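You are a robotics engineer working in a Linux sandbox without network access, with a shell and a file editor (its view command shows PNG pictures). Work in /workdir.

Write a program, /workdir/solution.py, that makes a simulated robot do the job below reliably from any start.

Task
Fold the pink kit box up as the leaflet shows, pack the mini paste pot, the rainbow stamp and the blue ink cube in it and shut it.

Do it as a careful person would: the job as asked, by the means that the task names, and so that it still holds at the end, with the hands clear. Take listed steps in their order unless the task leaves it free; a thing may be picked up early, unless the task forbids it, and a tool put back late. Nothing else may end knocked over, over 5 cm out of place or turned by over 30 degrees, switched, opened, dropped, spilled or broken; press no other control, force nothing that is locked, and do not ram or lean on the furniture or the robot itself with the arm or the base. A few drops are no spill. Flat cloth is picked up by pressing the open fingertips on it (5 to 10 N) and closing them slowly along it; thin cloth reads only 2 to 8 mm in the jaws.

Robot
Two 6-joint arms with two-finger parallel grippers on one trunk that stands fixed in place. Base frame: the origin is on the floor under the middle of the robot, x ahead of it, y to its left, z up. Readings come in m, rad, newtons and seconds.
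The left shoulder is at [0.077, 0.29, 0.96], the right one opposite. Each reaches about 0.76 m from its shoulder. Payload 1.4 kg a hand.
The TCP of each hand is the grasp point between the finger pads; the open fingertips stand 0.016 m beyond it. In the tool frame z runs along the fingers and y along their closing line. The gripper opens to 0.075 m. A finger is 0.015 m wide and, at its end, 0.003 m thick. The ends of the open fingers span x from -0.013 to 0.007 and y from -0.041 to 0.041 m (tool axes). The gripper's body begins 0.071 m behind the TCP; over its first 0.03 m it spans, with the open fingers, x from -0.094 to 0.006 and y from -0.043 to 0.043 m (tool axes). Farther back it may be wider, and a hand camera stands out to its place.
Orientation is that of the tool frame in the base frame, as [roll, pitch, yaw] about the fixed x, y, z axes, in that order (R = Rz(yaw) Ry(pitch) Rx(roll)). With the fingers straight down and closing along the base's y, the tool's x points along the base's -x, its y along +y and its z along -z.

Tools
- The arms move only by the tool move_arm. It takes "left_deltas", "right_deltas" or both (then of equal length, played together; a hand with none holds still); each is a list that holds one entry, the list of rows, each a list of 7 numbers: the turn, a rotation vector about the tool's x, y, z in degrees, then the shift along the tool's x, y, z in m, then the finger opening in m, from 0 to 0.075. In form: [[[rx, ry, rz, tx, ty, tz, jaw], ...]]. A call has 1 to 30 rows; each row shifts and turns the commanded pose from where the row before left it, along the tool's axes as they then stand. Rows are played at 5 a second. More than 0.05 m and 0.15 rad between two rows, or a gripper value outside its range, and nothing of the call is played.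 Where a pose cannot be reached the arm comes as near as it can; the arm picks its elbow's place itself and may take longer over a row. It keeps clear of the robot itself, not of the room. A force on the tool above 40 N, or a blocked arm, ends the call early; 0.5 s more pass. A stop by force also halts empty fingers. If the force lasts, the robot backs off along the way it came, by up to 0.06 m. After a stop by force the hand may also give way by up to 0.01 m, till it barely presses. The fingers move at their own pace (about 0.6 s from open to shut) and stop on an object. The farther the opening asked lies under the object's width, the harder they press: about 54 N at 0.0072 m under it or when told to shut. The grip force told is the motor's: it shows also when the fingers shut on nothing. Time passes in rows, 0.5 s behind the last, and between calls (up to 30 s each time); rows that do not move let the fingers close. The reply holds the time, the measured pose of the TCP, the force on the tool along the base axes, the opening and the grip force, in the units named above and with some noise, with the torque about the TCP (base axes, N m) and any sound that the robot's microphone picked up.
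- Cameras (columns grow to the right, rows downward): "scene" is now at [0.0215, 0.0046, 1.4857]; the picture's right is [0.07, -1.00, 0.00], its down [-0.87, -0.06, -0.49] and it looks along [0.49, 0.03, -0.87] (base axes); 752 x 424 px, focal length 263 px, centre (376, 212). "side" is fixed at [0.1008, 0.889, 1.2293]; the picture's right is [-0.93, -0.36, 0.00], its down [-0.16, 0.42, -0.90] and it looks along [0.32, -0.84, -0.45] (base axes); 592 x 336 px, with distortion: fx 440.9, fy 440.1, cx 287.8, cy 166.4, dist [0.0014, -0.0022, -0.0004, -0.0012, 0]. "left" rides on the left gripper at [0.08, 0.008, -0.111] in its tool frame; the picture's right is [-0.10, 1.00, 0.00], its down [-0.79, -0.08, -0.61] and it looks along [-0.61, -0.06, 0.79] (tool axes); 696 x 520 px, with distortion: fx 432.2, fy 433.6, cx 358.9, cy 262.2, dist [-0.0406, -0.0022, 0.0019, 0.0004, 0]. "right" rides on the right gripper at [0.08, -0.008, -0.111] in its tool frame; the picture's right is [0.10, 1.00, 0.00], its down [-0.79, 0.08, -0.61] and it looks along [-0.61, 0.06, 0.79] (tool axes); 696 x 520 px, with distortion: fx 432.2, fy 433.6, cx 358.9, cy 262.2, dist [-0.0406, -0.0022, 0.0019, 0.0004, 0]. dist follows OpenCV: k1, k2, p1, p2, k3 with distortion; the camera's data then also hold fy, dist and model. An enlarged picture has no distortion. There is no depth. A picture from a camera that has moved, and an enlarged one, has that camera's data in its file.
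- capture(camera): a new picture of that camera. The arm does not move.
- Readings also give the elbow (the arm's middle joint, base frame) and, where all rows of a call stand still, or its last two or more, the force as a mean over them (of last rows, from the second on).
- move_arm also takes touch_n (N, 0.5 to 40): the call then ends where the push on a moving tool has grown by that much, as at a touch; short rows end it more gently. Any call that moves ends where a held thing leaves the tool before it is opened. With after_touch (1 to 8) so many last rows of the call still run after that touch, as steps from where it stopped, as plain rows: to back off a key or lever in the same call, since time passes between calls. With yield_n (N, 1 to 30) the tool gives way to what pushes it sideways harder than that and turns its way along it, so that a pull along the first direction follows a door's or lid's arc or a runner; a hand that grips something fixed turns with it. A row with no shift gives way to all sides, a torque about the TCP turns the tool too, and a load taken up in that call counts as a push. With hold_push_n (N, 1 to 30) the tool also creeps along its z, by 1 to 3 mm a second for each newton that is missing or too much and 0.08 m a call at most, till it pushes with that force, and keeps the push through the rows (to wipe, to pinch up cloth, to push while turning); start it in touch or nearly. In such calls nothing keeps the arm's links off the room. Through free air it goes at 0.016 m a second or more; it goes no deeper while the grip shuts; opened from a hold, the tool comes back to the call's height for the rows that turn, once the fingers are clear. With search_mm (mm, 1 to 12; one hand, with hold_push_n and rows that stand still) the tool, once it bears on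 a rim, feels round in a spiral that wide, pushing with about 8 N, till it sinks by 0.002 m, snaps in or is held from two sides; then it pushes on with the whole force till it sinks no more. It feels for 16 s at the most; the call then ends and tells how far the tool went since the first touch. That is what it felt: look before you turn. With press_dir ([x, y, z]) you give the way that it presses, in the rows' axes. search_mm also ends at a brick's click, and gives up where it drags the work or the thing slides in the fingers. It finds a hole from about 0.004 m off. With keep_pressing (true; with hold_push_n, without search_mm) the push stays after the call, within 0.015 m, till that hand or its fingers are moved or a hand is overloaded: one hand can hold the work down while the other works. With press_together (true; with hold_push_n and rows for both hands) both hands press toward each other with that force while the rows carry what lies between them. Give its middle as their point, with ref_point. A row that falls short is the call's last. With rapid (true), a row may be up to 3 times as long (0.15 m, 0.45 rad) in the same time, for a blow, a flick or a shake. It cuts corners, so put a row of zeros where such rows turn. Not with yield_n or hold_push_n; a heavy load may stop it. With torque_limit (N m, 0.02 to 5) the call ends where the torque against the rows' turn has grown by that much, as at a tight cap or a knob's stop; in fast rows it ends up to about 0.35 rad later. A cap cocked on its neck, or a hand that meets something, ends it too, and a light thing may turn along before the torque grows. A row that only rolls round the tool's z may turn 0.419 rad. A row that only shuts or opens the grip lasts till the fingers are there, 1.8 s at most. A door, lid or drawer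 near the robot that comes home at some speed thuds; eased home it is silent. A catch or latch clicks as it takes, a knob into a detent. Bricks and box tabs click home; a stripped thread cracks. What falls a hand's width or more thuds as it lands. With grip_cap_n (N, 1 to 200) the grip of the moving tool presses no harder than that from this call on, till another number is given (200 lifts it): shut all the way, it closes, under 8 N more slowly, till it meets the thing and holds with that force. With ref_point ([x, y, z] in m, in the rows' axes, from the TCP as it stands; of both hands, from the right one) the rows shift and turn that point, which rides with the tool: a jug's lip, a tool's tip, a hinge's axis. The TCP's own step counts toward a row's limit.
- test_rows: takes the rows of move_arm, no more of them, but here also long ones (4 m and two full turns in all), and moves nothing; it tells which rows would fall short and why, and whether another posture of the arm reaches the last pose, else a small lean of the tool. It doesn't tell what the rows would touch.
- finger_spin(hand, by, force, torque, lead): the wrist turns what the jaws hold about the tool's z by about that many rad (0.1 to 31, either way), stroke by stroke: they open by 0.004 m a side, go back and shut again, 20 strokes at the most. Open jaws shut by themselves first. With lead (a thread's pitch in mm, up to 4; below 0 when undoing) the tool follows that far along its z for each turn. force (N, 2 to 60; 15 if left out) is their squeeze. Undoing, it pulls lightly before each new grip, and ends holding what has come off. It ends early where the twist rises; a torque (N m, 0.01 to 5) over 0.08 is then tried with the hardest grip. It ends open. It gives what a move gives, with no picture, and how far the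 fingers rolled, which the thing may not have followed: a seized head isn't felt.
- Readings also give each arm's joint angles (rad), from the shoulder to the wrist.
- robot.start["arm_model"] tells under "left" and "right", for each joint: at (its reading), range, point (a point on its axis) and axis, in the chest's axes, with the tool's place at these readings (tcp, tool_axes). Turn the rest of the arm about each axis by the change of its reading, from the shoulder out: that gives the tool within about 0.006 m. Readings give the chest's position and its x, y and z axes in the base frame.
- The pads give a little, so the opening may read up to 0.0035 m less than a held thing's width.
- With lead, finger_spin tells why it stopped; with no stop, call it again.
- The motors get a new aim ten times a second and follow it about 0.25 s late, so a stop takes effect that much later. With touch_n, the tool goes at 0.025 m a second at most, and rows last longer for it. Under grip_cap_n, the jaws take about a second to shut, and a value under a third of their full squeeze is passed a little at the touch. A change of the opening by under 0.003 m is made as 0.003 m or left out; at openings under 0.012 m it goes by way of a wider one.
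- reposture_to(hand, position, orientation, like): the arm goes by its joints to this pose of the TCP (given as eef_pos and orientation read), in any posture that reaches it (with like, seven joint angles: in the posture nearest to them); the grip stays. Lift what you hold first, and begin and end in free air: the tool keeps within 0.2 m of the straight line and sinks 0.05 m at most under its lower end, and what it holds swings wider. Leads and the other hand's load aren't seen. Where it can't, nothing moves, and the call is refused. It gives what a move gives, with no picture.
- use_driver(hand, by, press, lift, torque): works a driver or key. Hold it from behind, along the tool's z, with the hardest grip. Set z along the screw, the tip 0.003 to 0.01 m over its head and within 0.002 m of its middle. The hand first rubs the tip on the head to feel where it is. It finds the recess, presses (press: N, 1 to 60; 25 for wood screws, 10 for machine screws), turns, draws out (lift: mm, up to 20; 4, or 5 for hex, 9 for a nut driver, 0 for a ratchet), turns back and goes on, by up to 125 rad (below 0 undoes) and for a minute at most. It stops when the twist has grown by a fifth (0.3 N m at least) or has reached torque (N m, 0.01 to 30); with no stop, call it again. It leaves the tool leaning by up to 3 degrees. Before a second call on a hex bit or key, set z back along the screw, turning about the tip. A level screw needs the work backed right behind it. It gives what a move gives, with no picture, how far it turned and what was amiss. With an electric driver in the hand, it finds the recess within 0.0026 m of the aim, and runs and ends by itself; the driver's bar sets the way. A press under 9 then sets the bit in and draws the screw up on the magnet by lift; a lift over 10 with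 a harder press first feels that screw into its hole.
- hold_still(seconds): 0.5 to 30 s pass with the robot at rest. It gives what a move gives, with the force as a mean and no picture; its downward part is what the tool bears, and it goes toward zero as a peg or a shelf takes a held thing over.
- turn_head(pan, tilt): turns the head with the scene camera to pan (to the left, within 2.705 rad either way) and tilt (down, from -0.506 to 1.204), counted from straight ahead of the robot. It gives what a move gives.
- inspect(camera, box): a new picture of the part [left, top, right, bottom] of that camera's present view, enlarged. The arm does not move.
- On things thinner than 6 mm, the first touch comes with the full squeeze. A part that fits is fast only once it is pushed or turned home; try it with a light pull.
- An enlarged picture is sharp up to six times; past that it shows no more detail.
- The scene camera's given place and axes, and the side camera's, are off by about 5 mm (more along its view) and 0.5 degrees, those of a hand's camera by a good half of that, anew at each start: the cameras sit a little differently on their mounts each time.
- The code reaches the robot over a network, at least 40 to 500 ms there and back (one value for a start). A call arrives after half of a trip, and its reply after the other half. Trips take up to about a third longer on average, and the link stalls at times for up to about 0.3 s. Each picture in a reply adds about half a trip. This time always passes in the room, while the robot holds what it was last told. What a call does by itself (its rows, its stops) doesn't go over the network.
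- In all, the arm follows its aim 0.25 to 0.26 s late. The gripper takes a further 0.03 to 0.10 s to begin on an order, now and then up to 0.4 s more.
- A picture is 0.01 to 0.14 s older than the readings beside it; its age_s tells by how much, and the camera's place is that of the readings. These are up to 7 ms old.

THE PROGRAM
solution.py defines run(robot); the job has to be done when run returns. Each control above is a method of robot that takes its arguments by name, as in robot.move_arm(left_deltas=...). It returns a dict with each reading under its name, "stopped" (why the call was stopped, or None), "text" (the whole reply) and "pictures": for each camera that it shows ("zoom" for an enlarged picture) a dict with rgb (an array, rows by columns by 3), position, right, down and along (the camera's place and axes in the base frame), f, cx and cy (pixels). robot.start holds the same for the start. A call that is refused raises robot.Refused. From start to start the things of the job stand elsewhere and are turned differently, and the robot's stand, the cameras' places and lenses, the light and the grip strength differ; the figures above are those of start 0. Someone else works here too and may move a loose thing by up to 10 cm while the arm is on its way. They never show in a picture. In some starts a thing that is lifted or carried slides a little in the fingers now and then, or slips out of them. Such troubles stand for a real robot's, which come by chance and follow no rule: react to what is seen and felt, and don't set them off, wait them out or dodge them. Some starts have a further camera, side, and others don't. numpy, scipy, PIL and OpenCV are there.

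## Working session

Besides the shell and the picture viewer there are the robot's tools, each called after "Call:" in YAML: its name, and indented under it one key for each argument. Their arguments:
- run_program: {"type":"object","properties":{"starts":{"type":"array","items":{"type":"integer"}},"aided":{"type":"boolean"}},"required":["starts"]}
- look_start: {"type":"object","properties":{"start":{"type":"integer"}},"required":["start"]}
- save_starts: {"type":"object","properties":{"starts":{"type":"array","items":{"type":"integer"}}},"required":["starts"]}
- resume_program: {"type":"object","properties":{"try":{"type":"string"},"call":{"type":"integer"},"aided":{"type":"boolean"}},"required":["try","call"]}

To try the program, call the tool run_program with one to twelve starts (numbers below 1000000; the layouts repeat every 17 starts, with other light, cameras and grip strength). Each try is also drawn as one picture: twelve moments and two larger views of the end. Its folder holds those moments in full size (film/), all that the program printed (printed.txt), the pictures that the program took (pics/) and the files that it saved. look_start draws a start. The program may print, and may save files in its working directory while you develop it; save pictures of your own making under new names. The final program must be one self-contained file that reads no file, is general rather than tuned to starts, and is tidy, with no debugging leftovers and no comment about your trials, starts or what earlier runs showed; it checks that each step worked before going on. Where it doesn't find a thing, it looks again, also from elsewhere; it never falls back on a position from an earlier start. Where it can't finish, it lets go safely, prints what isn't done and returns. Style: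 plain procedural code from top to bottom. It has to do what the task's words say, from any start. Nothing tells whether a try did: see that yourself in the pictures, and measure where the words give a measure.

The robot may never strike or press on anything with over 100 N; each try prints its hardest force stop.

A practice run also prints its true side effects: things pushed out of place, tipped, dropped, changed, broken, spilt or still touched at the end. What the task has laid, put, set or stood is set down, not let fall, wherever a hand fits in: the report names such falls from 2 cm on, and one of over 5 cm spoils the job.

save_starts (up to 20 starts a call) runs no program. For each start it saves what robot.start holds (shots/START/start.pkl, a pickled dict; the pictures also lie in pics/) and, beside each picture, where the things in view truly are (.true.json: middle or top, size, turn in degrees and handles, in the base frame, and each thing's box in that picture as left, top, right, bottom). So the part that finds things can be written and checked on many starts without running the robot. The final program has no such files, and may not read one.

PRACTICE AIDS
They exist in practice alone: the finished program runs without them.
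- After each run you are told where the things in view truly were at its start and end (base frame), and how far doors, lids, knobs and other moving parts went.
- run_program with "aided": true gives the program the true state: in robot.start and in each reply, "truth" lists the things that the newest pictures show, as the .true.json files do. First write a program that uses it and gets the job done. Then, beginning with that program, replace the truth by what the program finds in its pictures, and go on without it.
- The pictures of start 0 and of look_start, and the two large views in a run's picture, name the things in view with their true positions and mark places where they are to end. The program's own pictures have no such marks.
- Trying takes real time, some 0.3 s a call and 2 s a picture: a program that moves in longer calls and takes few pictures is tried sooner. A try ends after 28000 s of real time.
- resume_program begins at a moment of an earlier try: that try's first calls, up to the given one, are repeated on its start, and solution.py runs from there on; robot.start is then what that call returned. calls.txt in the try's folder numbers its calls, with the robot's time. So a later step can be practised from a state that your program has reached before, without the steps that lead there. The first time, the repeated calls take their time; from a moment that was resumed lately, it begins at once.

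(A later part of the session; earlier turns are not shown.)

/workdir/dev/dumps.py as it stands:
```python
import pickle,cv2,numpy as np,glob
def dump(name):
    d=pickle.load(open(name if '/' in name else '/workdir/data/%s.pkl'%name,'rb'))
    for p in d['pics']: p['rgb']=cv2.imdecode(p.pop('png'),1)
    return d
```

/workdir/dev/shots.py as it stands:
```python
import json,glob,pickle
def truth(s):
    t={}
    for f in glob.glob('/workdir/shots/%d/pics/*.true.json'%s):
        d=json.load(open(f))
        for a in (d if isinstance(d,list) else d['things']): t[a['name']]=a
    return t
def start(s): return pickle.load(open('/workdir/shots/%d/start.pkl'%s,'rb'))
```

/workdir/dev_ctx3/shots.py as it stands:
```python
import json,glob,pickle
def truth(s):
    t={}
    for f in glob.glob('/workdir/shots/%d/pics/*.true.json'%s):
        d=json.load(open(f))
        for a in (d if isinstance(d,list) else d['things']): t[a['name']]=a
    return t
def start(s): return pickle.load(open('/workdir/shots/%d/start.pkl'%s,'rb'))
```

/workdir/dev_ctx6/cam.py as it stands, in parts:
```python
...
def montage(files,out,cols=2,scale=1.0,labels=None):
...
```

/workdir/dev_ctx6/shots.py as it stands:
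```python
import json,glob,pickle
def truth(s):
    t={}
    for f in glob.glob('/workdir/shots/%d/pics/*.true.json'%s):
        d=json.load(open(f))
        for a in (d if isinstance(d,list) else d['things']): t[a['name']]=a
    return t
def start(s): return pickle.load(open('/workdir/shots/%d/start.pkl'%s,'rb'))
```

```bash
cd /workdir && cat dev/job3.py dev/job4.py dev/job5.py; cat dev/all.txt; cat v.sh dev/cam.py
```

```text
# ---- the front wall -----------------------------------------------------------------------
def on_face(name, ang, r):
    """The point of a panel's outer face that lies r from the middle of its crease, in the box's frame."""
    at, out, _, _ = crease(name)
    return tf(frames(np.eye(4), {**S['ang'], **ang})[name], at + r * out - CARD / 2 * Z)
def leaning(point, lean):
    """A tool that stands on a point and leans toward the box's front, with its fingers shutting across the front wall."""
    return T(rot(X, lean) @ DOWN, point)
def variants(P, most=30):
    """The motion P shifted along the wall, slanted and turned about, with the cost of each."""
    along, slant, flip = grid([-0.04, -0.02, 0, 0.02], np.arange(-most, most + 1, 10), [0, 180])
    G = moved(np.array(P) @ poses(turns(Y, slant) @ turns(Z, flip), np.zeros((len(flip), 3)), [0.001, 0, 0.015])[:, None], along[:, None, None] * X)
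    return S['B'] @ G, 15 * np.abs(along) + np.abs(slant) / 20
def rolled(a, b):
    top = min(0.85 * b, 97)
    return {'front wall': a, 'wall top': top, 'inner wall': b - top}
def front_angles():
    return S['ang']['front wall'], S['ang']['wall top'] + S['ang']['inner wall']
FRONT = ['front wall', 'wall top', 'inner wall', 'left front ear', 'right front ear']
def roll_plans():
    """Shut fingers push the front wall up and roll the inner wall over it."""
    a, b = front_angles(); steps = [(t, b) for t in np.linspace(a, 72, 4)] + [(90, t) for t in np.linspace(b, 150, 9)]
    P = [leaning(on_face('inner wall', rolled(a, b), 0.02), np.interp(b, [20, 150], [55, 12])) for a, b in steps]
    P = [moved(P[0], [0, -0.045, 0.04]), moved(P[0], [0, -0.045, -0.003])] + P
    b = np.radians([0, 0] + [b for _, b in steps]); push = np.c_[0 * b, np.cos(b), -np.sin(b)] * np.interp(range(len(b)), [2, 3, 6, 8], [0, 1.2, 1.2, 8])[:, None]
    return *variants(P), push @ S['B'][:3, :3].T
def squeeze_plans(a, b):
    """One finger pushes the front wall up; the other then draws the inner wall down against it."""
    P = [leaning(on_face('front wall', rolled(t, b), 0.03), np.interp(t, [a, 90], [max(38, 92 - a), 38])) @ T(np.eye(3), [0, 0.035, 0]) for t in np.linspace(a, 90, 4)]; jaws = [0.07] * 6
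    P = [backed(moved(P[0], -0.008 * Y), 0.06), moved(P[0], -0.008 * Y)] + P
    for b, r, low in ((80, 0.033, 0.03), (95, 0.033, 0.028), (110, 0.033, 0.026), (125, 0.034, 0.024), (140, 0.034, 0.022), (155, 0.035, 0.02), (168, 0.035, 0.018)):
        inner, outer = on_face('inner wall', rolled(90, b), r), on_face('front wall', rolled(90, b), low); span = inner - outer
        P.append(leaning((inner + outer) / 2, np.degrees(np.arctan2(span[2], span[1])))); jaws.append(np.linalg.norm(span))
    return *variants(P), np.array(jaws)
def roll_front():
    h = 'right'; wall = 'left side'; G, cost, push = roll_plans(); some = [0, 1, 2, 6, 9, 12, 14]
    G = G[choose('roll the inner wall', h, G[:, some], 0, cost, [cloud()] + [cloud(FRONT)] * 6, 0.002, [])]
    Q, cost, jaws = squeeze_plans(50, 85); Q = Q[choose('squeeze the front wall', h, Q, jaws, cost + np.abs(quick_ik(h, Q[:, -1])[0] - quick_ik(h, G[-1])[0])[:, 5], cloud(FRONT), 0.002, [])]
    grips, cost = wall_grips(wall); up = [state(ang={wall: 89.5})]; P, near = hold_motions(wall, up, grips)
    j = choose('brace', 'left', P, 0.012, cost + 30 * np.maximum(0, 0.03 - grips[:, 1, 3]), near, 0.002, np.vstack([swept(h, G[some], 0), swept(h, Q[::2], jaws[::2])]))
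    done = {**{n: 90 for n in FRONT}, 'left side': 90, 'right side': 90}
    if S.get('dry'): S['ang'].update(done); return
    rest(h); was = S['B']; grasp('left', wall, P[j, 1]); follow([state()], {'left': -12 * Z})
    travel(h, G[0], 0); look_again('floor', h, most=0.008); G, Q = S['B'] @ inv(was) @ G, S['B'] @ inv(was) @ Q; line(right=G[1]); settle(h, tol=0.002); line(right=list(G[2:6]), step=1, push={h: push[2:6]}); rep(h, 'up')
    follow([state(ang={wall: 89.5})], {'left': -12 * Z}); rep('left', 'braced')
    for k in range(6, len(G), 3): line(right=list(G[k:k + 3]), step=1, turn=20, push={h: push[k:k + 3]})
    bear(h, push[-1], unit(push[-1])); rep(h, 'borne'); dwell(2)
    line(right=list(G[-2:-6:-1]), step=1, turn=20, push={h: push[-2:-6:-1] * [[0.6], [0.4], [0.2], [0]]}); line(right=moved(G[-5], 0.05 * Z), step=0.015); rep(h, 'off')
    S['ang'].update(rolled(50, 85)); travel(h, Q[0], jaws[0]); Q = look_again('floor', h, most=0.008) @ Q; line(right=Q[1]); settle(h, tol=0.002); rep(h, 'at'); inward = S['B'][:3, 1]
    line(right=list(Q[2:6]), step=1, turn=20, push={h: np.outer([0, 2, 3, 4], inward)}); rep(h, 'up')
    for k in range(6, len(Q)):
        line(right=Q[k], step=0.006, jaws={h: jaws[k]}, push={h: 3 * inward - np.interp(k, [6, 9, 12], [1, 4, 1]) * Z})
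    rep(h, 'squeezed'); S['ang'].update(done); seat(h); leave(h); let_go('left')
def squeeze(h, newton, jaw=0):
    send({h: [(S['arm'][h]['cmd'], jaw)]}, grip_cap_n=newton)
def seat(h):
    """Squeeze the doubled wall shut, then draw its inner half down into the slots with a light grip."""
    squeeze(h, 200); dwell(1); rep(h, 'shut'); took(h, 'front wall'); line(**{h: [aim(h)] * 2})
    squeeze(h, 12); dwell(1); line(**{h: [aim(h)] * 3}, push={h: -12 * Z}); line(**{h: [aim(h)] * 3}, push={h: -22 * Z}); dwell(1); rep(h, 'down')
    line(**{h: [aim(h)] * 3}); squeeze(h, 200, 0.02); rep(h, 'open'); del S['held'][h]
# ---- the lid ---------------------------------------------------------------------------------
def tray_at(yaw, pitch=0):
    """The tray's pose while the lid is worked on: on the board before the robot, or tipped onto its front edge."""
    p = np.array([0.38, 0.03, 0]); p += S['board'][:3, 0] * max(0, -0.095 - tf(inv(S['board']), p)[0]); B = poses(rot(Z, yaw) @ rot(X, pitch), p)
    return moved(B, (S['board'][2, 3] + 0.003 * (pitch > 0) - tf(B, DOTS['floor'] - CARD / 2 * Z)[:, 2].min()) * Z)
TWISTS = {'right lid wing': ((-0.062, 0.038, 90, 1), [(25, 0, 87, 0, 20), (25, 0, 65, 15, 90), (28, 0, 47, 28, 166)], (27, 0, 28, 12, 93), 8),
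          'left lid wing': ((0.059, 0.039, -78, 0), [(25, 0, 48, 14, 75), (25, 0, 53, 14, 166)], (25, 0, 26, 8, 93), 8),
          'flap': ((0.007, 0.029, 30, 1), [(15, 0, 30, 8, 70), (5, 0, 25, 8, 115)], (5, 0, 22, 8, 60), 2)}
def twist(name):
    """The right hand tips the tray so that the left one can pinch a wing or the flap, and turn it well past its place."""
    (along, depth, slant, flip), way, kept, seconds = TWISTS[name]; now = dict(S['ang']); pinch = pinches(name, [along], [depth], [slant])[0][flip]
    at = lambda yaw, pitch, back, lid, deg: state(tray_at(yaw, pitch), {'back wall': back, 'lid': lid, name: deg})
    way = [at(*w) for w in way if w[4] > now[name] or w[4] == 20]; pitch = np.clip((15 if now[name] > 60 else 29) + 0.3 * (22 - now['back wall']), 10, 35)
    shown = state(tray_at(25, pitch)); lifted = [state(moved(S['B'], 0.004 * Z)), state(moved(tray_at(25), 0.004 * Z)), shown]
    hold('front wall', lifted + [way[-1]], ['right']); rest('left'); follow([state(moved(S['B'], 0.004 * Z)), lifted[1], shown]); look('left'); rep('right', 'shown')
    grasp('left', name, panel(name) @ pinch, 0.04)
    if now[name] > 60: way = way[-1:]
    elif now['back wall'] < 10: way = [at(25, 0, 35, 0, S['ang'][name])] + way
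    follow(way); rep('left', 'turned'); dwell(seconds)
    follow([at(*kept)]); del S['held']['left']; grip(left=0.02); line(left=backed(aim('left'), 0.045))
    S['ang'].update({'back wall': 22, 'lid': 7})
def pokes(states, depth):
    """Motions in which shut fingers, at a steady lean, stay against the lid's outer face `depth` from its crease; their cost, and the way they push."""
    at, out, axis, _ = crease('lid'); F = panel_path('lid', states); n = F[:, :3, 2]; R, lean = stances(61)
    s, k = grid([-0.02, 0, 0.02], range(len(R))); k = k.astype(int); R, lean = R[k], lean[k]
    P = np.einsum('sij,nsj->nsi', F[:, :3, :3], at + depth[:, None] * out + s[:, None, None] * axis) + F[:, :3, 3]
    facing = np.einsum('ni,si->ns', R[:, :, 2], n); off = 0.0043 + 0.03 * np.maximum(0, 0.3 - facing)
    cost = lean / 60 + 8 * np.abs(s) + 3 * np.maximum(0, 0.7 - facing[:, -1]) + 6 * np.maximum(0, -0.1 - facing[:, 0]) + 2 * np.abs(R[:, :, 0] @ S['B'][:3, 1])
    return poses(R[:, None], P - off[..., None] * n, BALL), cost, n
def tuck_plans():
    """Motions in which the side of a shut finger takes the flap's tip round without slipping, and then stands on the front wall."""
    states = [state(ang={'flap': t}) for t in np.linspace(S['ang']['flap'], 106, 6)]; tip = (panel_path('flap', states) @ [0, 0.3422, CARD / 2, 1])[:, :3]; B = S['B']
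    lean, slant, flip = grid([14, 20], [-20, -10, 0, 10, 20], [0, 180]); R = B[:3, :3] @ turns(X, lean) @ turns(Y, slant) @ turns(Z, flip) @ DOWN
    G = poses(R[:, None], tip[None], np.c_[0 * lean + 0.001, 0.0045 * np.sign(R[:, :, 1] @ B[:3, 1]), 0 * lean + 0.003][:, None])
    end = poses(R, np.tile(tf(B, [0, -0.0765, 0.0605]), (len(R), 1)), BALL)
    G = np.concatenate([moved(G[:, :1], 0.02 * Z - 0.025 * B[:3, 1]), moved(G[:, :1], -0.012 * B[:3, 1]), G, end[:, None]], 1)
    return G, np.abs(slant) / 20 + lean / 40, [cloud()] * 2 + [cloud(['flap'], *s) for s in states + states[-1:]]
def shut_lid():
    """The left fingertip brings the lid up and over, the right one guides the flap in, and the left one presses the lid home."""
    at = lambda back, lid: state(ang={'back wall': back, 'lid': lid}); b, l = S['ang']['back wall'], S['ang']['lid']; was = S['B']
    states = [at(b + (90 - b) * t, l + (24 - l) * t) for t in np.linspace(0, 1, 7)] + [at(90, t) for t in (30, 36, 42, 48, 55, 62, 67, 72, 76, 80, 85, 90)]
    G, cost, n = pokes(states, np.interp(range(len(states)), [6, 12], [0.142, 0.115])); some = [0, 3, 6, 10, 12, 18]; start = backed(moved(G[:, :1], -0.012 * n[0]), 0.05)
    i = choose('shut the lid', 'left', np.concatenate([start, G[:, some]], 1), 0, cost, [cloud()] + [cloud(['lid'], *states[j]) for j in some], 0.001, []); G, start = G[i], start[i, 0]
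    grips, cost = wall_grips('front wall'); P, near = hold_motions('front wall', states[6:7], grips)
    P = P[choose('hold the tray', 'right', P, 0.012, cost, near, 0.002, swept('left', G[some[:3]], 0)), 1]
    grasp('right', 'front wall', P); follow([state()], {'right': -10 * Z}); travel('left', start, 0); look_again('lid', 'left'); D = S['B'] @ inv(was); G = D @ G
    line(left=backed(D @ start, -0.05))
    for a, b in ((0, 4), (4, 7)): line(left=list(G[a:b]), step=0.012, push={'left': n[b - 1]})
    S['ang'].update({'back wall': 90, 'lid': 24}); rep('left', 'rise'); let_go('right'); rest('right')
    for a, b, push in ((7, 9, 1.5), (9, 11, 1.5), (11, 13, 0.8)):
        line(left=list(G[a:b]), step=0.008, push={'left': push * n[b]}); rep('left', 'fall')
        if np.linalg.norm(miss('left')) > 0.012: raise Trouble('the lid jams')
    S['ang']['lid'] = 62; was = S['B']; look('right'); Q, cost, near = tuck_plans(); i = choose('tuck the flap in', 'right', Q, 0, cost, near, 0.001)
    travel('right', Q[i, 0], 0); look_again('flap', 'right'); Q = tuck_plans()[0][i]; G = S['B'] @ inv(was) @ G; y = S['B'][:3, 1]
    line(right=Q[1]); settle('right', tol=0.0015)
    for k, push in ((2, 0.5), (4, 1.5), (6, 2.5)): line(right=list(Q[k:k + 2]), step=0.004, push={'right': push * y}); rep('right', 'flap')
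    line(left=list(G[13:15]), right=[between(Q[7], Q[8], 0.5), Q[8]], step=0.004, push={'right': 2.5 * y, 'left': -2 * Z}); rep('right', 'end'); bear('right', 2.5 * y, y)
    line(left=list(G[15:17]), step=0.003, push={'left': -4 * Z}); rep('left', 'in')
    line(right=moved(aim('right'), 0.01 * Z - 0.03 * y), step=0.005)
    line(left=list(G[17:]), step=0.003, push={'left': -5 * Z}); line(left=[G[-1]] * 3, push={'left': -12 * Z}); rep('left', 'pressed'); dwell(3)
    line(left=[G[-1]] * 2); line(left=moved(G[-1], 0.05 * Z), step=0.005); S['ang'].update({'lid': 92, 'flap': 88})
# ---- the job ---------------------------------------------------------------------------------
SIDES = ['right side', 'left side']
def hands_off():
    """Ease off, let go and bring both hands to rest."""
    for h in H:
        a = S['arm'][h]
        if np.abs(aim(h) - REST[h]).max() < 0.01: continue
        if a.get('push', np.zeros(3)).any(): line(**{h: [aim(h)] * 2})
        if h in S['held']: let_go(h)
        elif hand_gap(aim(h), a['jaw'], cloud()) < 0.012:
            squeeze(h, 200, min(0.075, S['r'][h + '_finger_gap'] + 0.02)); leave(h)
    for h in sorted(H, key=lambda h: -aim(h)[2, 3]): rest(h)
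def ensure(what, done, step, keep=False):
    """Do a step until it is seen to be done."""
    for _ in range(S.get('tries', 4)):
        if done(): return mark(what)
        try:
            note('==', what); step()
            if keep: rest('left')
            else: hands_off()
        except Trouble as trouble:
            print('%s: %s' % (what, trouble)); hands_off()
        look(*H)
    if not done(): raise Trouble(what)
    mark(what)
def start_sides(place):
    """Get hold of one side, carry the blank to its place by it, and give the other side its first bend."""
    flat, up = sorted(SIDES, key=S['ang'].get)
    if S['ang'][up] < 25: up = S['held'][first_side()][0]; flat, = set(SIDES) - {up}
    elif S['ang'][up] < 58: fold_side(up); look(*H)
    carry(up, place)
    if S['ang'][flat] < 22: prefold(flat, [up], 68)
    for h in list(S['held']): bend(h, S['held'][h][0])
def raise_front():
    if S['ang']['front wall'] < 15:
        states = [raised('front wall', a, 'front wall') for a in np.linspace(S['ang']['front wall'], 48, 7)]
        h = hold('left side', states[3::3], H, -0.03); states = [raised('front wall', a, 'front wall') for a in np.linspace(S['ang']['front wall'], 48, 7)]
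        follow(states, {h: -4 * Z}); rep(h, 'raised'); dwell(2); follow([(B, {**ang, 'front wall': max(24, ang['front wall'])}) for B, ang in states[-2::-1]]); rep(h, 'down')
        hands_off(); look(*H)
    roll_front()
def refold(ear):
    hold('front wall', [state()], ['right']); follow([state()], {'right': -8 * Z}); fold_ear(ear, 166); follow([state()])
def do_job():
    ang = lambda name: S['ang'][name]
    if max(ang(n) for n in SIDES) < 25:
        place = S['place'] = placement(); slid = moved(S['B'], -max(0, 0.02 - overhang(np.array(-0.04))) * S['board'][:3, 0])
        zone = footprint([between(S['B'], slid, t) for t in (0, 0.5)] + [between(slid, place, t) for t in np.linspace(0, 1, 5)])
        for name in SIZES: ensure('clear the ' + name, lambda: name not in in_way(zone), lambda: set_aside(name, zone))
    if min(ang(n) for n in SIDES) < 22:
        place = S['place']; ensure('start the sides', lambda: min(ang(n) for n in SIDES) > 22, lambda: start_sides(place))
    if ang('front wall') < 15:
        if ang('right front ear') < 20:
            for name in SIDES: ensure('fold the ' + name, lambda: ang(name) > 75, lambda: fold_side(name))
        for name in ('right front ear', 'right back ear', 'left front ear', 'left back ear'): ensure('fold the ' + name, lambda: ang(name) > 70, lambda: fold_ear(name, 145))
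    ensure('roll the front wall', lambda: ang('front wall') > 86 and front_angles()[1] > 172, raise_front)
    for name in ('right back ear', 'left back ear'): ensure('refold the ' + name, lambda: ang(name) > 87, lambda: refold(name), True)
    for name, least in (('right lid wing', 90), ('left lid wing', 90), ('flap', 52)): ensure('fold the ' + name, lambda: ang(name) > least, lambda: twist(name), name != 'flap')
    for name in SIZES: ensure('pack the ' + name, lambda: packed(name), lambda: pack(name))
    ensure('shut the lid', lambda: ang('lid') > 87 and ang('back wall') > 85 and ang('flap') > 75, shut_lid)
def mark(w): print('+',end='')
def angles(*a): return ''
for s in eval(sys.argv[1]):
    fake(s); S['verbose']=len(sys.argv)>2; t=time.time(); print('--',s,end=' '); S['tries']=2
    try: rest('left'); rest('right'); do_job()
    except Trouble as e: print('TROUBLE',e)
    print('%.0fs'%(time.time()-t), S['rows'])
#!/bin/bash
# v.sh run pattern cols scale [last n]
python3 - "$@" <<'P'
import sys,glob,re; sys.path.insert(0,'/workdir/dev')
import cam
a=sys.argv; run=sorted(glob.glob('/workdir/runs/'+a[1]+'*'))[-1]
fs=[f for f in sorted(glob.glob(run+'/pics/*.png')) if re.search(a[2],f.split('/')[-1]) and '/000_' not in f]
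if len(a)>5: fs=eval('fs['+a[5]+']')
print(len(fs)); cam.montage(fs,'/tmp/a.png',int(a[3]),float(a[4]))
P
import numpy as np, cv2, json
def load(png):
    j=json.load(open(png[:-4]+'.json')); j['rgb']=cv2.imread(png)[:,:,::-1].copy()
    for k in ('position','right','down','along'): j[k]=np.array(j[k])
    return j
def project(p,X):
    Xc=(np.asarray(X)-p['position'])@np.array([p['right'],p['down'],p['along']]).T
    x=Xc[...,0]/Xc[...,2]; y=Xc[...,1]/Xc[...,2]
    if 'dist' in p:
        k1,k2,p1,p2,k3=p['dist']; r2=np.minimum(x*x+y*y,3); g=1+k1*r2+k2*r2**2+k3*r2**3
        x,y=x*g+2*p1*x*y+p2*(r2+2*x*x), y*g+p1*(r2+2*y*y)+2*p2*x*y
    return np.stack([x*p['f']+p['cx'],y*p.get('fy',p['f'])+p['cy']],-1)
def montage(files,out,cols=2,scale=1.0,labels=None):
    ims=[cv2.imread(f) if isinstance(f,str) else f for f in files]
    ims=[cv2.resize(i,None,fx=scale,fy=scale,interpolation=cv2.INTER_AREA) for i in ims]
    h=max(i.shape[0] for i in ims); w=max(i.shape[1] for i in ims)
    W=np.zeros((h*((len(ims)+cols-1)//cols),w*cols,3),np.uint8)
    for k,i in enumerate(ims):
        W[k//cols*h:k//cols*h+i.shape[0],k%cols*w:k%cols*w+i.shape[1]]=i
        t=labels[k] if labels else (files[k].split('/')[-1][:-4] if isinstance(files[k],str) else '')
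        cv2.putText(W,t,(k%cols*w+3,k//cols*h+14),0,0.45,(0,0,255),1)
    cv2.imwrite(out,W)
```

```bash
cd /workdir && ls data/*.pkl | grep -E 'd[0-9]+_' | sed 's/data\///; s/.pkl//' | tr '\n' ' '; echo; python3 - <<'P'
import sys; sys.path.insert(0,'dev')
import shots, cam, cv2, numpy as np
ims=[]; 
for s in range(17):
    st=shots.start(s); p=st['pictures']['scene']
    print(s, list(st['pictures']), np.round(p['position'],2), np.round(p['along'],2), round(p['f']), p['rgb'].shape, st.get('head pan, tilt'))
    ims.append(p['rgb'][:,:,::-1].copy())
cam.montage(ims[:9],'/tmp/a.png',3,0.85,[str(i) for i in range(9)])
cam.montage(ims[9:],'/tmp/b.png',3,0.85,[str(i) for i in range(9,17)])
P
```

```text
d10_0041 d10_0045 d10_0068 d10_0072 d10_0099 d10_0102 d10_0109 d10_0115 d10_0144 d10_0147 d10_0151 d1_0043 d1_0047 d1_0061 d1_0065 d1_0076 d1_0079 d1_0098 d1_0101 d1_0115 d5_0042 d5_0046 d5_0064 d5_0068 d5_0081 d5_0087 d5_0110 d5_0133 d5_0136 d5_0162 d5_0165 d5_0184 d5_0190 d5_0211 d5_0215 d5_0234 d5_0238 d5_0260 d5_0264 d5_0283 d5_0287 d5_0307 d5_0310 d5_0329 d5_0332 d5_0343 d5_0363 d5_0398 d5_0401 d5_0417 d5_0431 d5_0435 d5_0449 d5_0452 d5_0456 d5_0475 d5_0478 d5_0483 d5_0498 d5_0501 d5_0505 d5_0528 d5_0531 d5_0553 d5_0556 d5_0560 d5_0563 d5_0583 d5_0586 d5_0604 d5_0608 d5_0623 d5_0639 d5_0646 d5_0649 d5_0655 d6_0042 d6_0046 d6_0067 d6_0071 d6_0084 d6_0090 d6_0116 d6_0139 d6_0142 d6_0170 d6_0173 d6_0194 d6_0200 d6_0221 d6_0225 d6_0246 d6_0250 d6_0274 d6_0278 d6_0300 d6_0303 d6_0322 d6_0326 d6_0330 
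0 ['scene', 'right', 'left', 'side'] [0.02 0.   1.49] [ 0.49  0.03 -0.87] 263 (424, 752, 3) [0.068, 1.058]
1 ['scene', 'right', 'left', 'side'] [ 0.13 -0.07  1.75] [ 0.2   0.11 -0.97] 381 (424, 752, 3) None
2 ['scene', 'right', 'left', 'side'] [ 0.36 -0.19  1.71] [ 0.04  0.23 -0.97] 401 (424, 752, 3) None
3 ['scene', 'right', 'left', 'side'] [ 0.36 -0.26  1.78] [ 0.11  0.22 -0.97] 390 (424, 752, 3) None
4 ['scene', 'right', 'left', 'side'] [ 0.19 -0.    1.75] [ 0.27  0.08 -0.96] 548 (424, 752, 3) None
5 ['scene', 'right', 'left', 'side'] [0.56 0.13 1.78] [-0.24 -0.09 -0.97] 389 (424, 752, 3) None
6 ['scene', 'right', 'left', 'side'] [0.54 0.17 1.77] [-0.07 -0.14 -0.99] 417 (424, 752, 3) None
7 ['scene', 'right', 'left', 'side'] [0.28 0.37 1.76] [ 0.06 -0.3  -0.95] 372 (424, 752, 3) None
8 ['scene', 'right', 'left', 'side'] [ 0.14 -0.11  1.75] [ 0.16  0.11 -0.98] 416 (424, 752, 3) None
9 ['scene', 'right', 'left', 'side'] [ 0.13 -0.13  1.81] [ 0.19  0.03 -0.98] 419 (424, 752, 3) None
10 ['scene', 'right', 'left', 'side'] [ 0.22 -0.29  1.83] [ 0.16  0.35 -0.92] 582 (424, 752, 3) None
11 ['scene', 'right', 'left', 'side'] [ 0.71 -0.33  2.06] [-0.14  0.22 -0.96] 582 (424, 752, 3) None
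12 ['scene', 'right', 'left', 'side'] [ 0.14 -0.07  1.77] [ 0.25  0.05 -0.97] 421 (424, 752, 3) None
13 ['scene', 'right', 'left', 'side'] [0.53 0.14 1.72] [-0.17 -0.04 -0.98] 465 (424, 752, 3) None
14 ['scene', 'right', 'left', 'side'] [0.02 0.01 1.48] [ 0.46  0.05 -0.89] 343 (424, 752, 3) [0.098, 1.091]
15 ['scene', 'right', 'left', 'side'] [ 0.21 -0.01  1.83] [ 0.11  0.07 -0.99] 373 (424, 752, 3) None
16 ['scene', 'right', 'left', 'side'] [ 0.54 -0.19  1.77] [-0.12  0.21 -0.97] 526 (424, 752, 3) None
```

View /tmp/a.png

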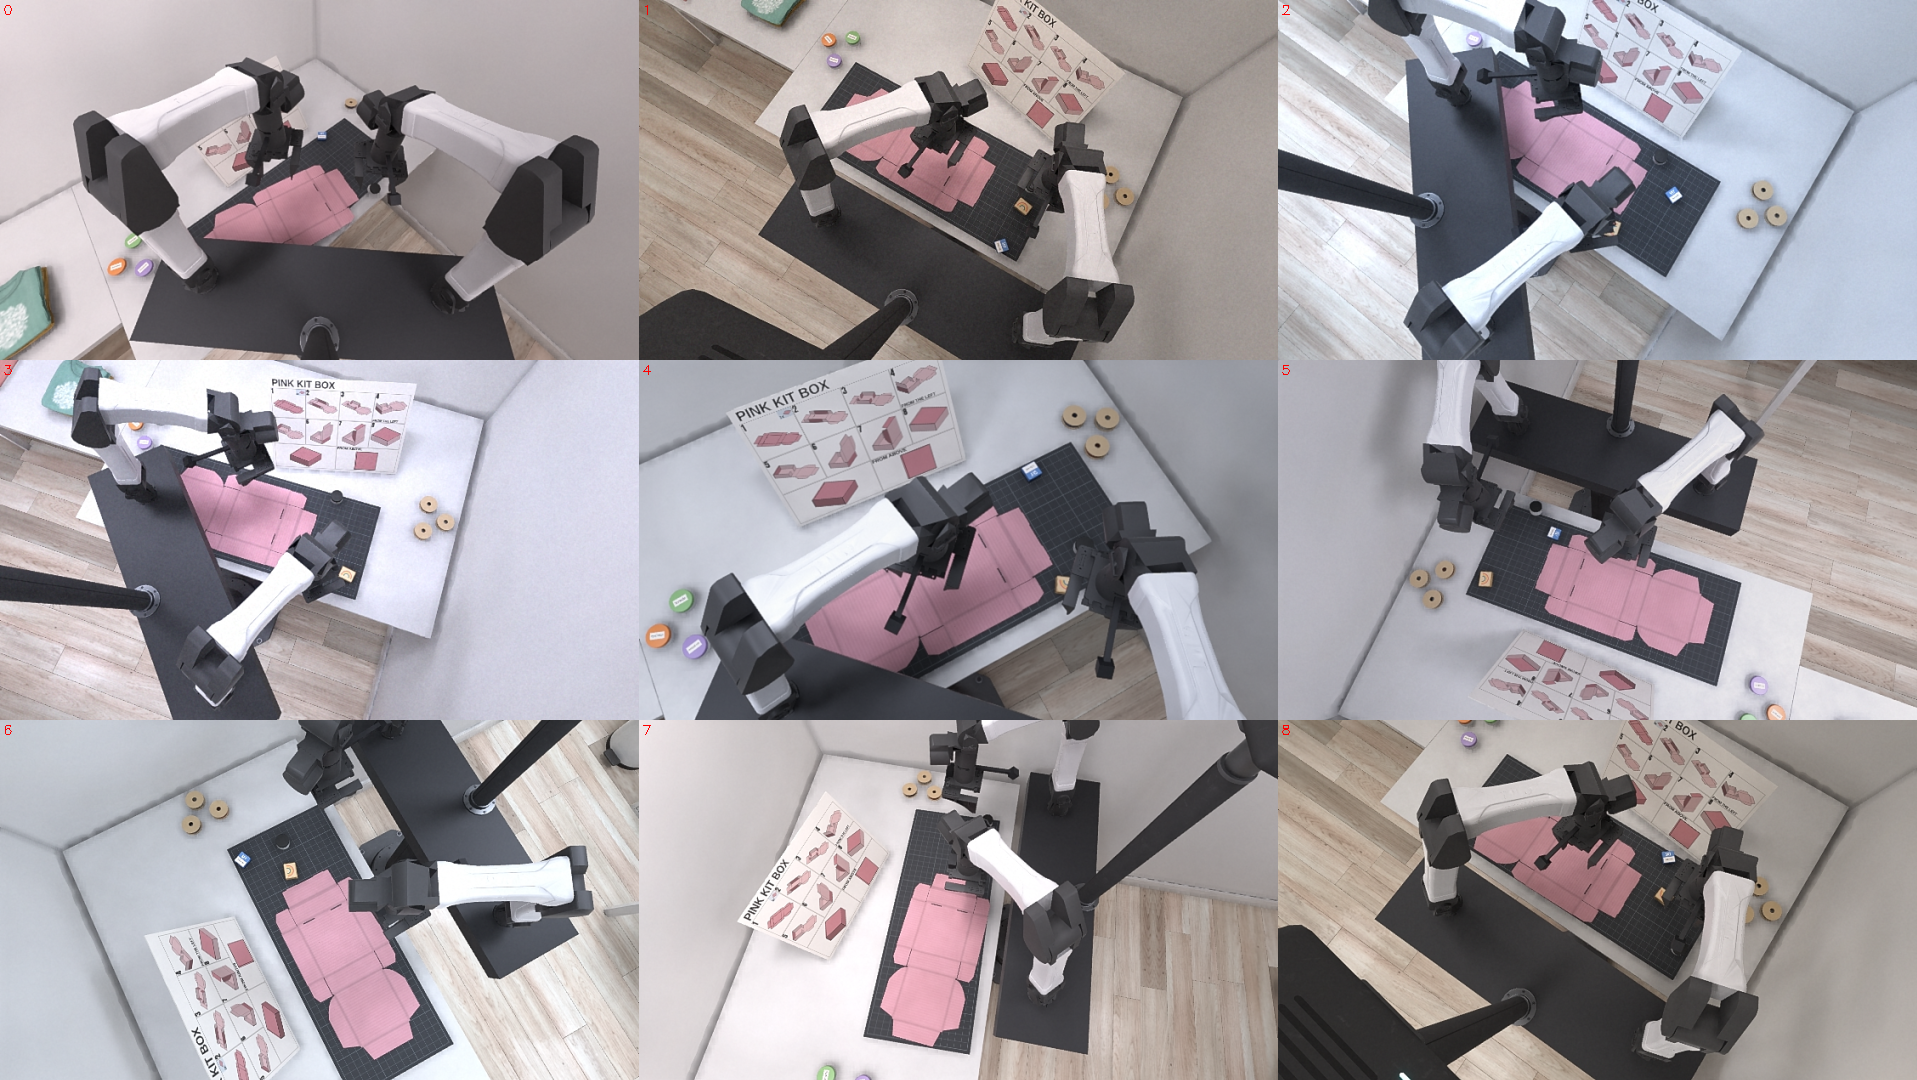

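```bash
cd /workdir && python3 - <<'P'
import sys; sys.path.insert(0,'dev')
import dumps, cam, cv2, numpy as np, glob
fs=sorted(glob.glob('data/d5_*.pkl'))
out=[]
for f in fs:
    d=dumps.dump(f); out.append(f[8:12]+':'+d['who'][-1][:8]+'/'+d['who'][-2][:8]+'/'+''.join(p['camera'][0] for p in d['pics']))
print(' '.join(out))
ims=[];lab=[]
for n in ('d5_0184','d5_0307','d5_0398','d5_0528'):
    d=dumps.dump(n)
    for p in d['pics']:
        ims.append(cv2.resize(p['rgb'][:,:,::-1],(640,int(640*p['rgb'].shape[0]/p['rgb'].shape[1])))); lab.append(n+p['camera']); print(p['rgb'].shape, round(p['f']))
cam.montage(ims[:6],'/tmp/a.png',3,1,lab)
P
```

```text
0042:run/<module>/slr 0046:look_aga/shift_th/sr 0064:ensure/do_job/slr 0068:look_aga/slide_bl/sl 0081:first_si/start_si/s 0087:look_aga/lift_nea/sr 0110:look_aga/prefold/sl 0133:ensure/do_job/slr 0136:look_aga/capture/sl 0162:ensure/do_job/slr 0165:look_aga/capture/sl 0184:ensure/do_job/slr 0190:look_aga/fold_ear/sr 0211:ensure/do_job/slr 0215:look_aga/fold_ear/sl 0234:ensure/do_job/slr 0238:look_aga/fold_ear/sr 0260:ensure/do_job/slr 0264:look_aga/fold_ear/sr 0283:ensure/do_job/slr 0287:look_aga/fold_ear/sl 0307:ensure/do_job/slr 0310:look_aga/grasp/sr 0329:raise_fr/ensure/slr 0332:look_aga/grasp/sl 0343:look_aga/roll_fro/sr 0363:look_aga/roll_fro/sr 0398:ensure/do_job/slr 0401:look_aga/grasp/sr 0417:look_aga/fold_ear/sl 0431:ensure/do_job/slr 0435:look_aga/fold_ear/sl 0449:ensure/do_job/slr 0452:twist/<lambda>/sl 0456:look_aga/grasp/sl 0475:ensure/do_job/slr 0478:twist/<lambda>/sl 0483:look_aga/grasp/sl 0498:ensure/do_job/slr 0501:twist/<lambda>/sl 0505:look_aga/grasp/sl 0528:ensure/do_job/slr 0531:look_aga/shift_th/sr 0553:ensure/do_job/slr 0556:look_aga/shift_th/sr 0560:ensure/do_job/slr 0563:look_aga/shift_th/sr 0583:ensure/do_job/slr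 0586:look_aga/shift_th/sr 0604:ensure/do_job/slr 0608:look_aga/grasp/sr 0623:look_aga/shut_lid/sl 0639:shut_lid/ensure/sr 0646:ensure/do_job/slr 0649:look_aga/grasp/sr 0655:ensure/do_job/slr
(424, 752, 3) 1045
(520, 696, 3) 432
(520, 696, 3) 432
(424, 752, 3) 1045
(520, 696, 3) 432
(520, 696, 3) 432
(424, 752, 3) 1045
(520, 696, 3) 432
(520, 696, 3) 432
(424, 752, 3) 1108
(520, 696, 3) 432
(520, 696, 3) 432
```

View /tmp/a.png

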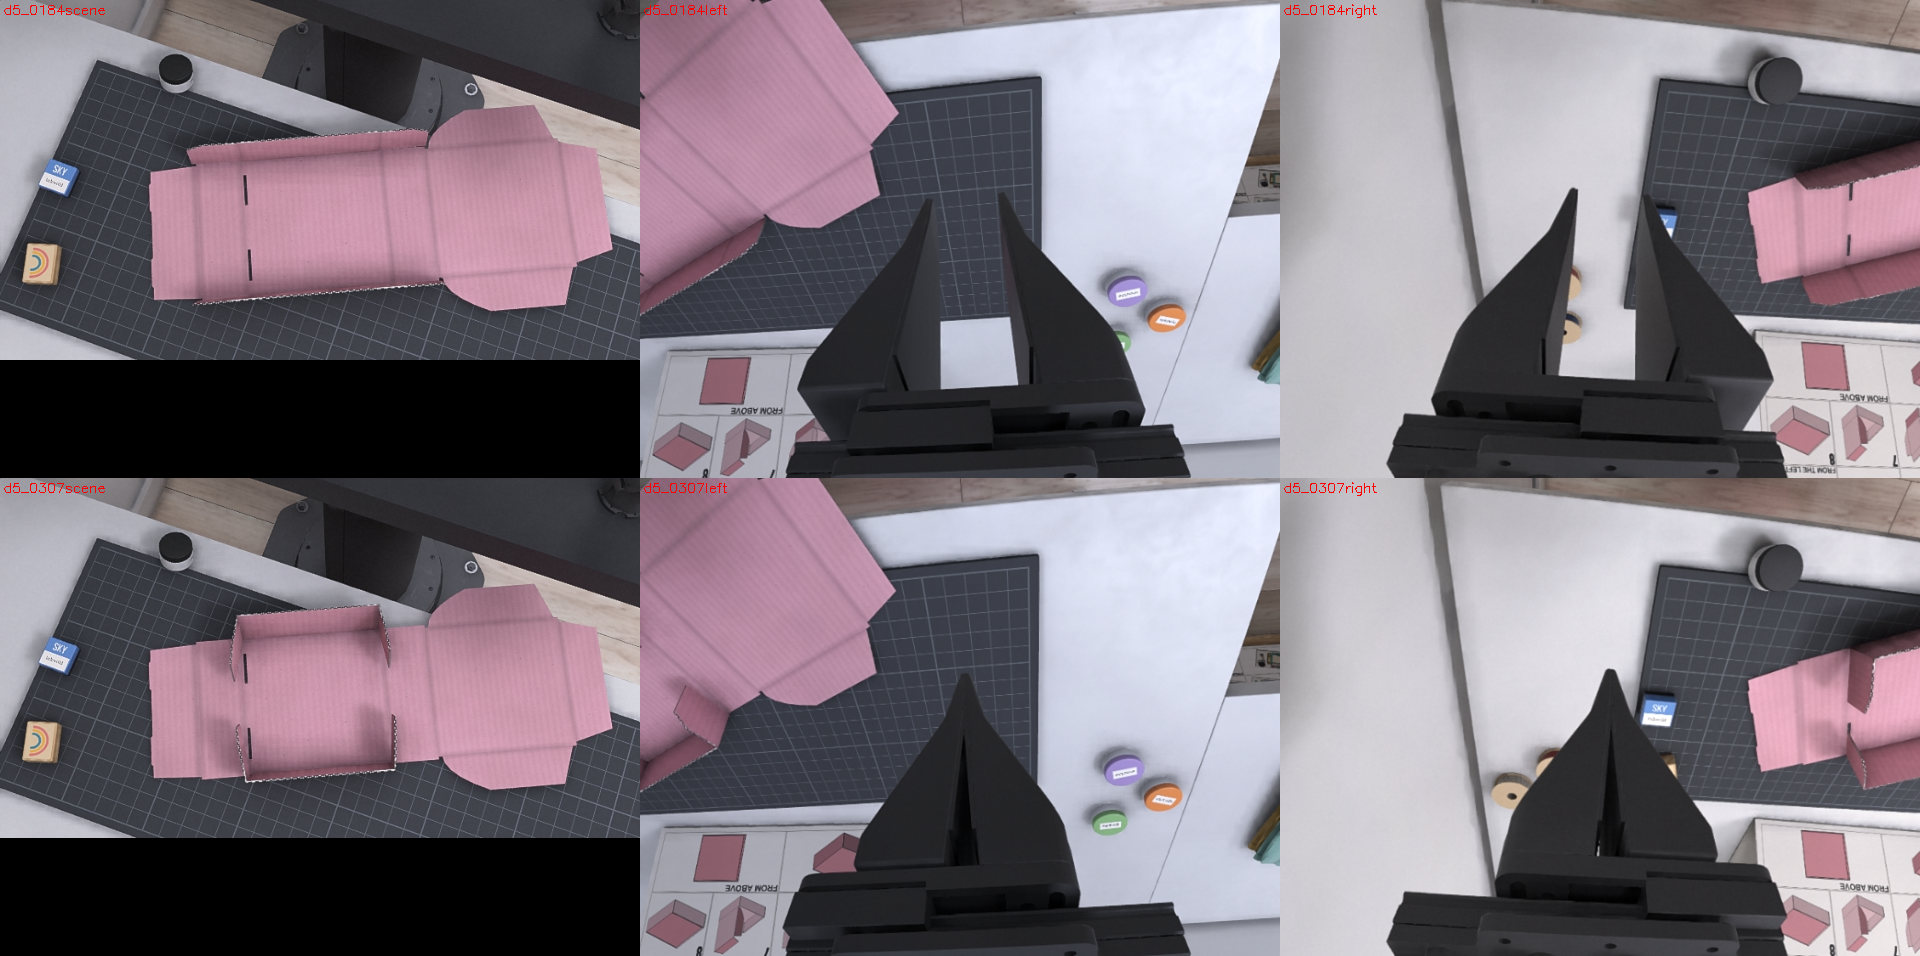

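```bash
cd /workdir && grep -h '^cal' data/log_{5,6,1,10}.txt; cat > /tmp/c.py <<'P'
import sys; sys.path.insert(0,'dev')
import shots, dumps, cv2, numpy as np, glob
def stat(rgb):
    im=cv2.GaussianBlur(rgb.astype(np.float32),(0,0),1).reshape(-1,3); L=np.log(im+8); m=L[:,0]+L[:,2]-2*L[:,1]
    g=im.mean(1); pk=(m>np.percentile(m,10)+.3)&(g>70); wh=(~pk)&(g>130); 
    f=lambda k: '%3d %3d %3d'%tuple(np.median(im[k],0)) if k.sum()>50 else '  -   -   -'
    return f(pk)+' /'+f(wh)+' m%.2f,%.2f'%(np.median(m[pk]) if pk.any() else 0,np.median(m[wh]))
for s in range(0,17,2):
    st=shots.start(s); print('%2d'%s,' | '.join(stat(st['pictures'][c]['rgb']) for c in ('scene','left','right')))
for n in ('d5_0042','d5_0133','d5_0398','d5_0604','d5_0136','d5_0456','d5_0238'):
    print(n,' | '.join(stat(p['rgb']) for p in dumps.dump(n)['pics']))
P
python3 /tmp/c.py; python3 - <<'P'
import sys; sys.path.insert(0,'/workdir/dev')
import dumps, cam, cv2
ims=[];lab=[]
for n,k in (('d5_0046',1),('d5_0531',1),('d5_0586',1),('d5_0604',0),('d10_0045',1),('d1_0047',1)):
    p=dumps.dump(n)['pics'][k]; ims.append(cv2.resize(p['rgb'][:,:,::-1],(640,int(640*p['rgb'].shape[0]/p['rgb'].shape[1])))[:400]); lab.append(n)
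cam.montage(ims,'/tmp/a.png',3,1,lab)
P
```

```text
cal 8 0.74 [ 0.4 -0.1  0.  -0.8  0.8  1.8  0.1 -0.6] [-2.1  1.8 -2.3]
cal 16 1.04 [-0.3  0.2 -0.1  2.  -1.5 -0.4 -0.3 -1.1] [ 7.6 -1.4 -5.1]
cal 8 0.82 [-0.8  0.5 -0.   4.2 -2.8  1.6  0.5 -1. ] [17.8  3.6 -7.3]
cal 16 2.6 [-0.6  0.1 -0.4  4.4 -1.1 -0.8 -0.2 -0.5] [14.6  0.6 -2.8]
cal 8 0.73 [-0.2  0.2  0.6 -0.3 -0.5 -2.2  0.1 -0.9] [ 2.2 -0.7 -0.9]
cal 16 2.17 [-0.6  0.5  0.9 -5.1 -0.4  1.7 -0.4 -1. ] [-18.5   3.1   2.5]
cal 8 0.94 [-0.5  0.2  0.2 -0.6 -2.1  6.   0.  -0.5] [-0.   6.9 -1. ]
cal 16 4.69 [-0.4 -0.1  1.2 -7.5 -0.4 -2.4 -0.2 -0.6] [-23.8   5.8  -3.1]
 0 181 128 141 /186 178 180 m0.42,0.06 | 194 142 157 /193 188 191 m0.39,0.04 | 218 164 169 /187 183 172 m0.31,-0.04
 2 190 152 180 /190 202 220 m0.39,0.03 | 218 167 196 /223 227 244 m0.41,0.05 | 205 159 186 /165 168 180 m0.40,0.04
 4 161 119 137 /175 177 187 m0.40,0.03 | 197 148 168 /210 210 221 m0.41,0.05 | 218 163 185 /175 172 178 m0.40,0.05
 6 217 166 187 /199 202 208 m0.37,0.01 | 219 172 190 /194 200 203 m0.33,-0.01 | 240 180 199 /207 203 207 m0.37,0.04
 8 164 117 123 /170 161 154 m0.37,0.00 | 218 161 169 /208 199 191 m0.33,-0.02 | 196 146 154 /178 175 171 m0.33,-0.01
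10 188 141 160 /182 181 188 m0.40,0.04 | 168 126 144 /176 176 185 m0.41,0.05 |  92  63  63 /193 189 191 m0.34,0.03
12 193 148 164 /187 190 192 m0.35,0.00 | 233 173 187 /213 208 208 m0.36,0.02 | 206 160 183 /187 191 202 m0.37,0.03
14 205 153 158 /201 199 190 m0.31,-0.03 | 217 165 177 /232 236 235 m0.33,-0.02 | 231 166 174 /218 204 198 m0.35,0.00
16 181 135 147 /177 175 173 m0.36,0.00 | 173 131 143 /183 185 186 m0.34,-0.01 | 216 162 168 /187 183 173 m0.31,-0.03
d5_0042 209 157 178 /188 184 192 m0.39,0.05 | 185 141 165 /200 205 223 m0.41,0.06 | 229 171 190 /201 199 204 m0.38,0.04
d5_0133 200 149 169 /182 178 183 m0.40,0.05 | 189 143 169 /213 217 235 m0.42,0.06 | 218 162 180 /197 194 200 m0.39,0.04
d5_0398 191 141 161 /180 176 182 m0.41,0.05 | 156 117 139 /184 187 203 m0.44,0.06 | 174 124 138 /219 216 222 m0.44,0.04
d5_0604 157 113 130 /182 177 178 m0.44,0.05 | 140  97 114 /204 208 225 m0.48,0.06 | 182 128 143 /194 191 197 m0.44,0.04
d5_0136 179 132 150 /181 180 189 m0.41,0.05 | 204 155 181 /209 212 226 m0.41,0.05
d5_0456 181 134 152 /192 183 191 m0.41,0.05 | 162 112 129 /184 186 199 m0.45,0.05
d5_0238 171 127 144 /181 173 181 m0.41,0.05 | 196 143 159 /174 171 177 m0.40,0.04
```

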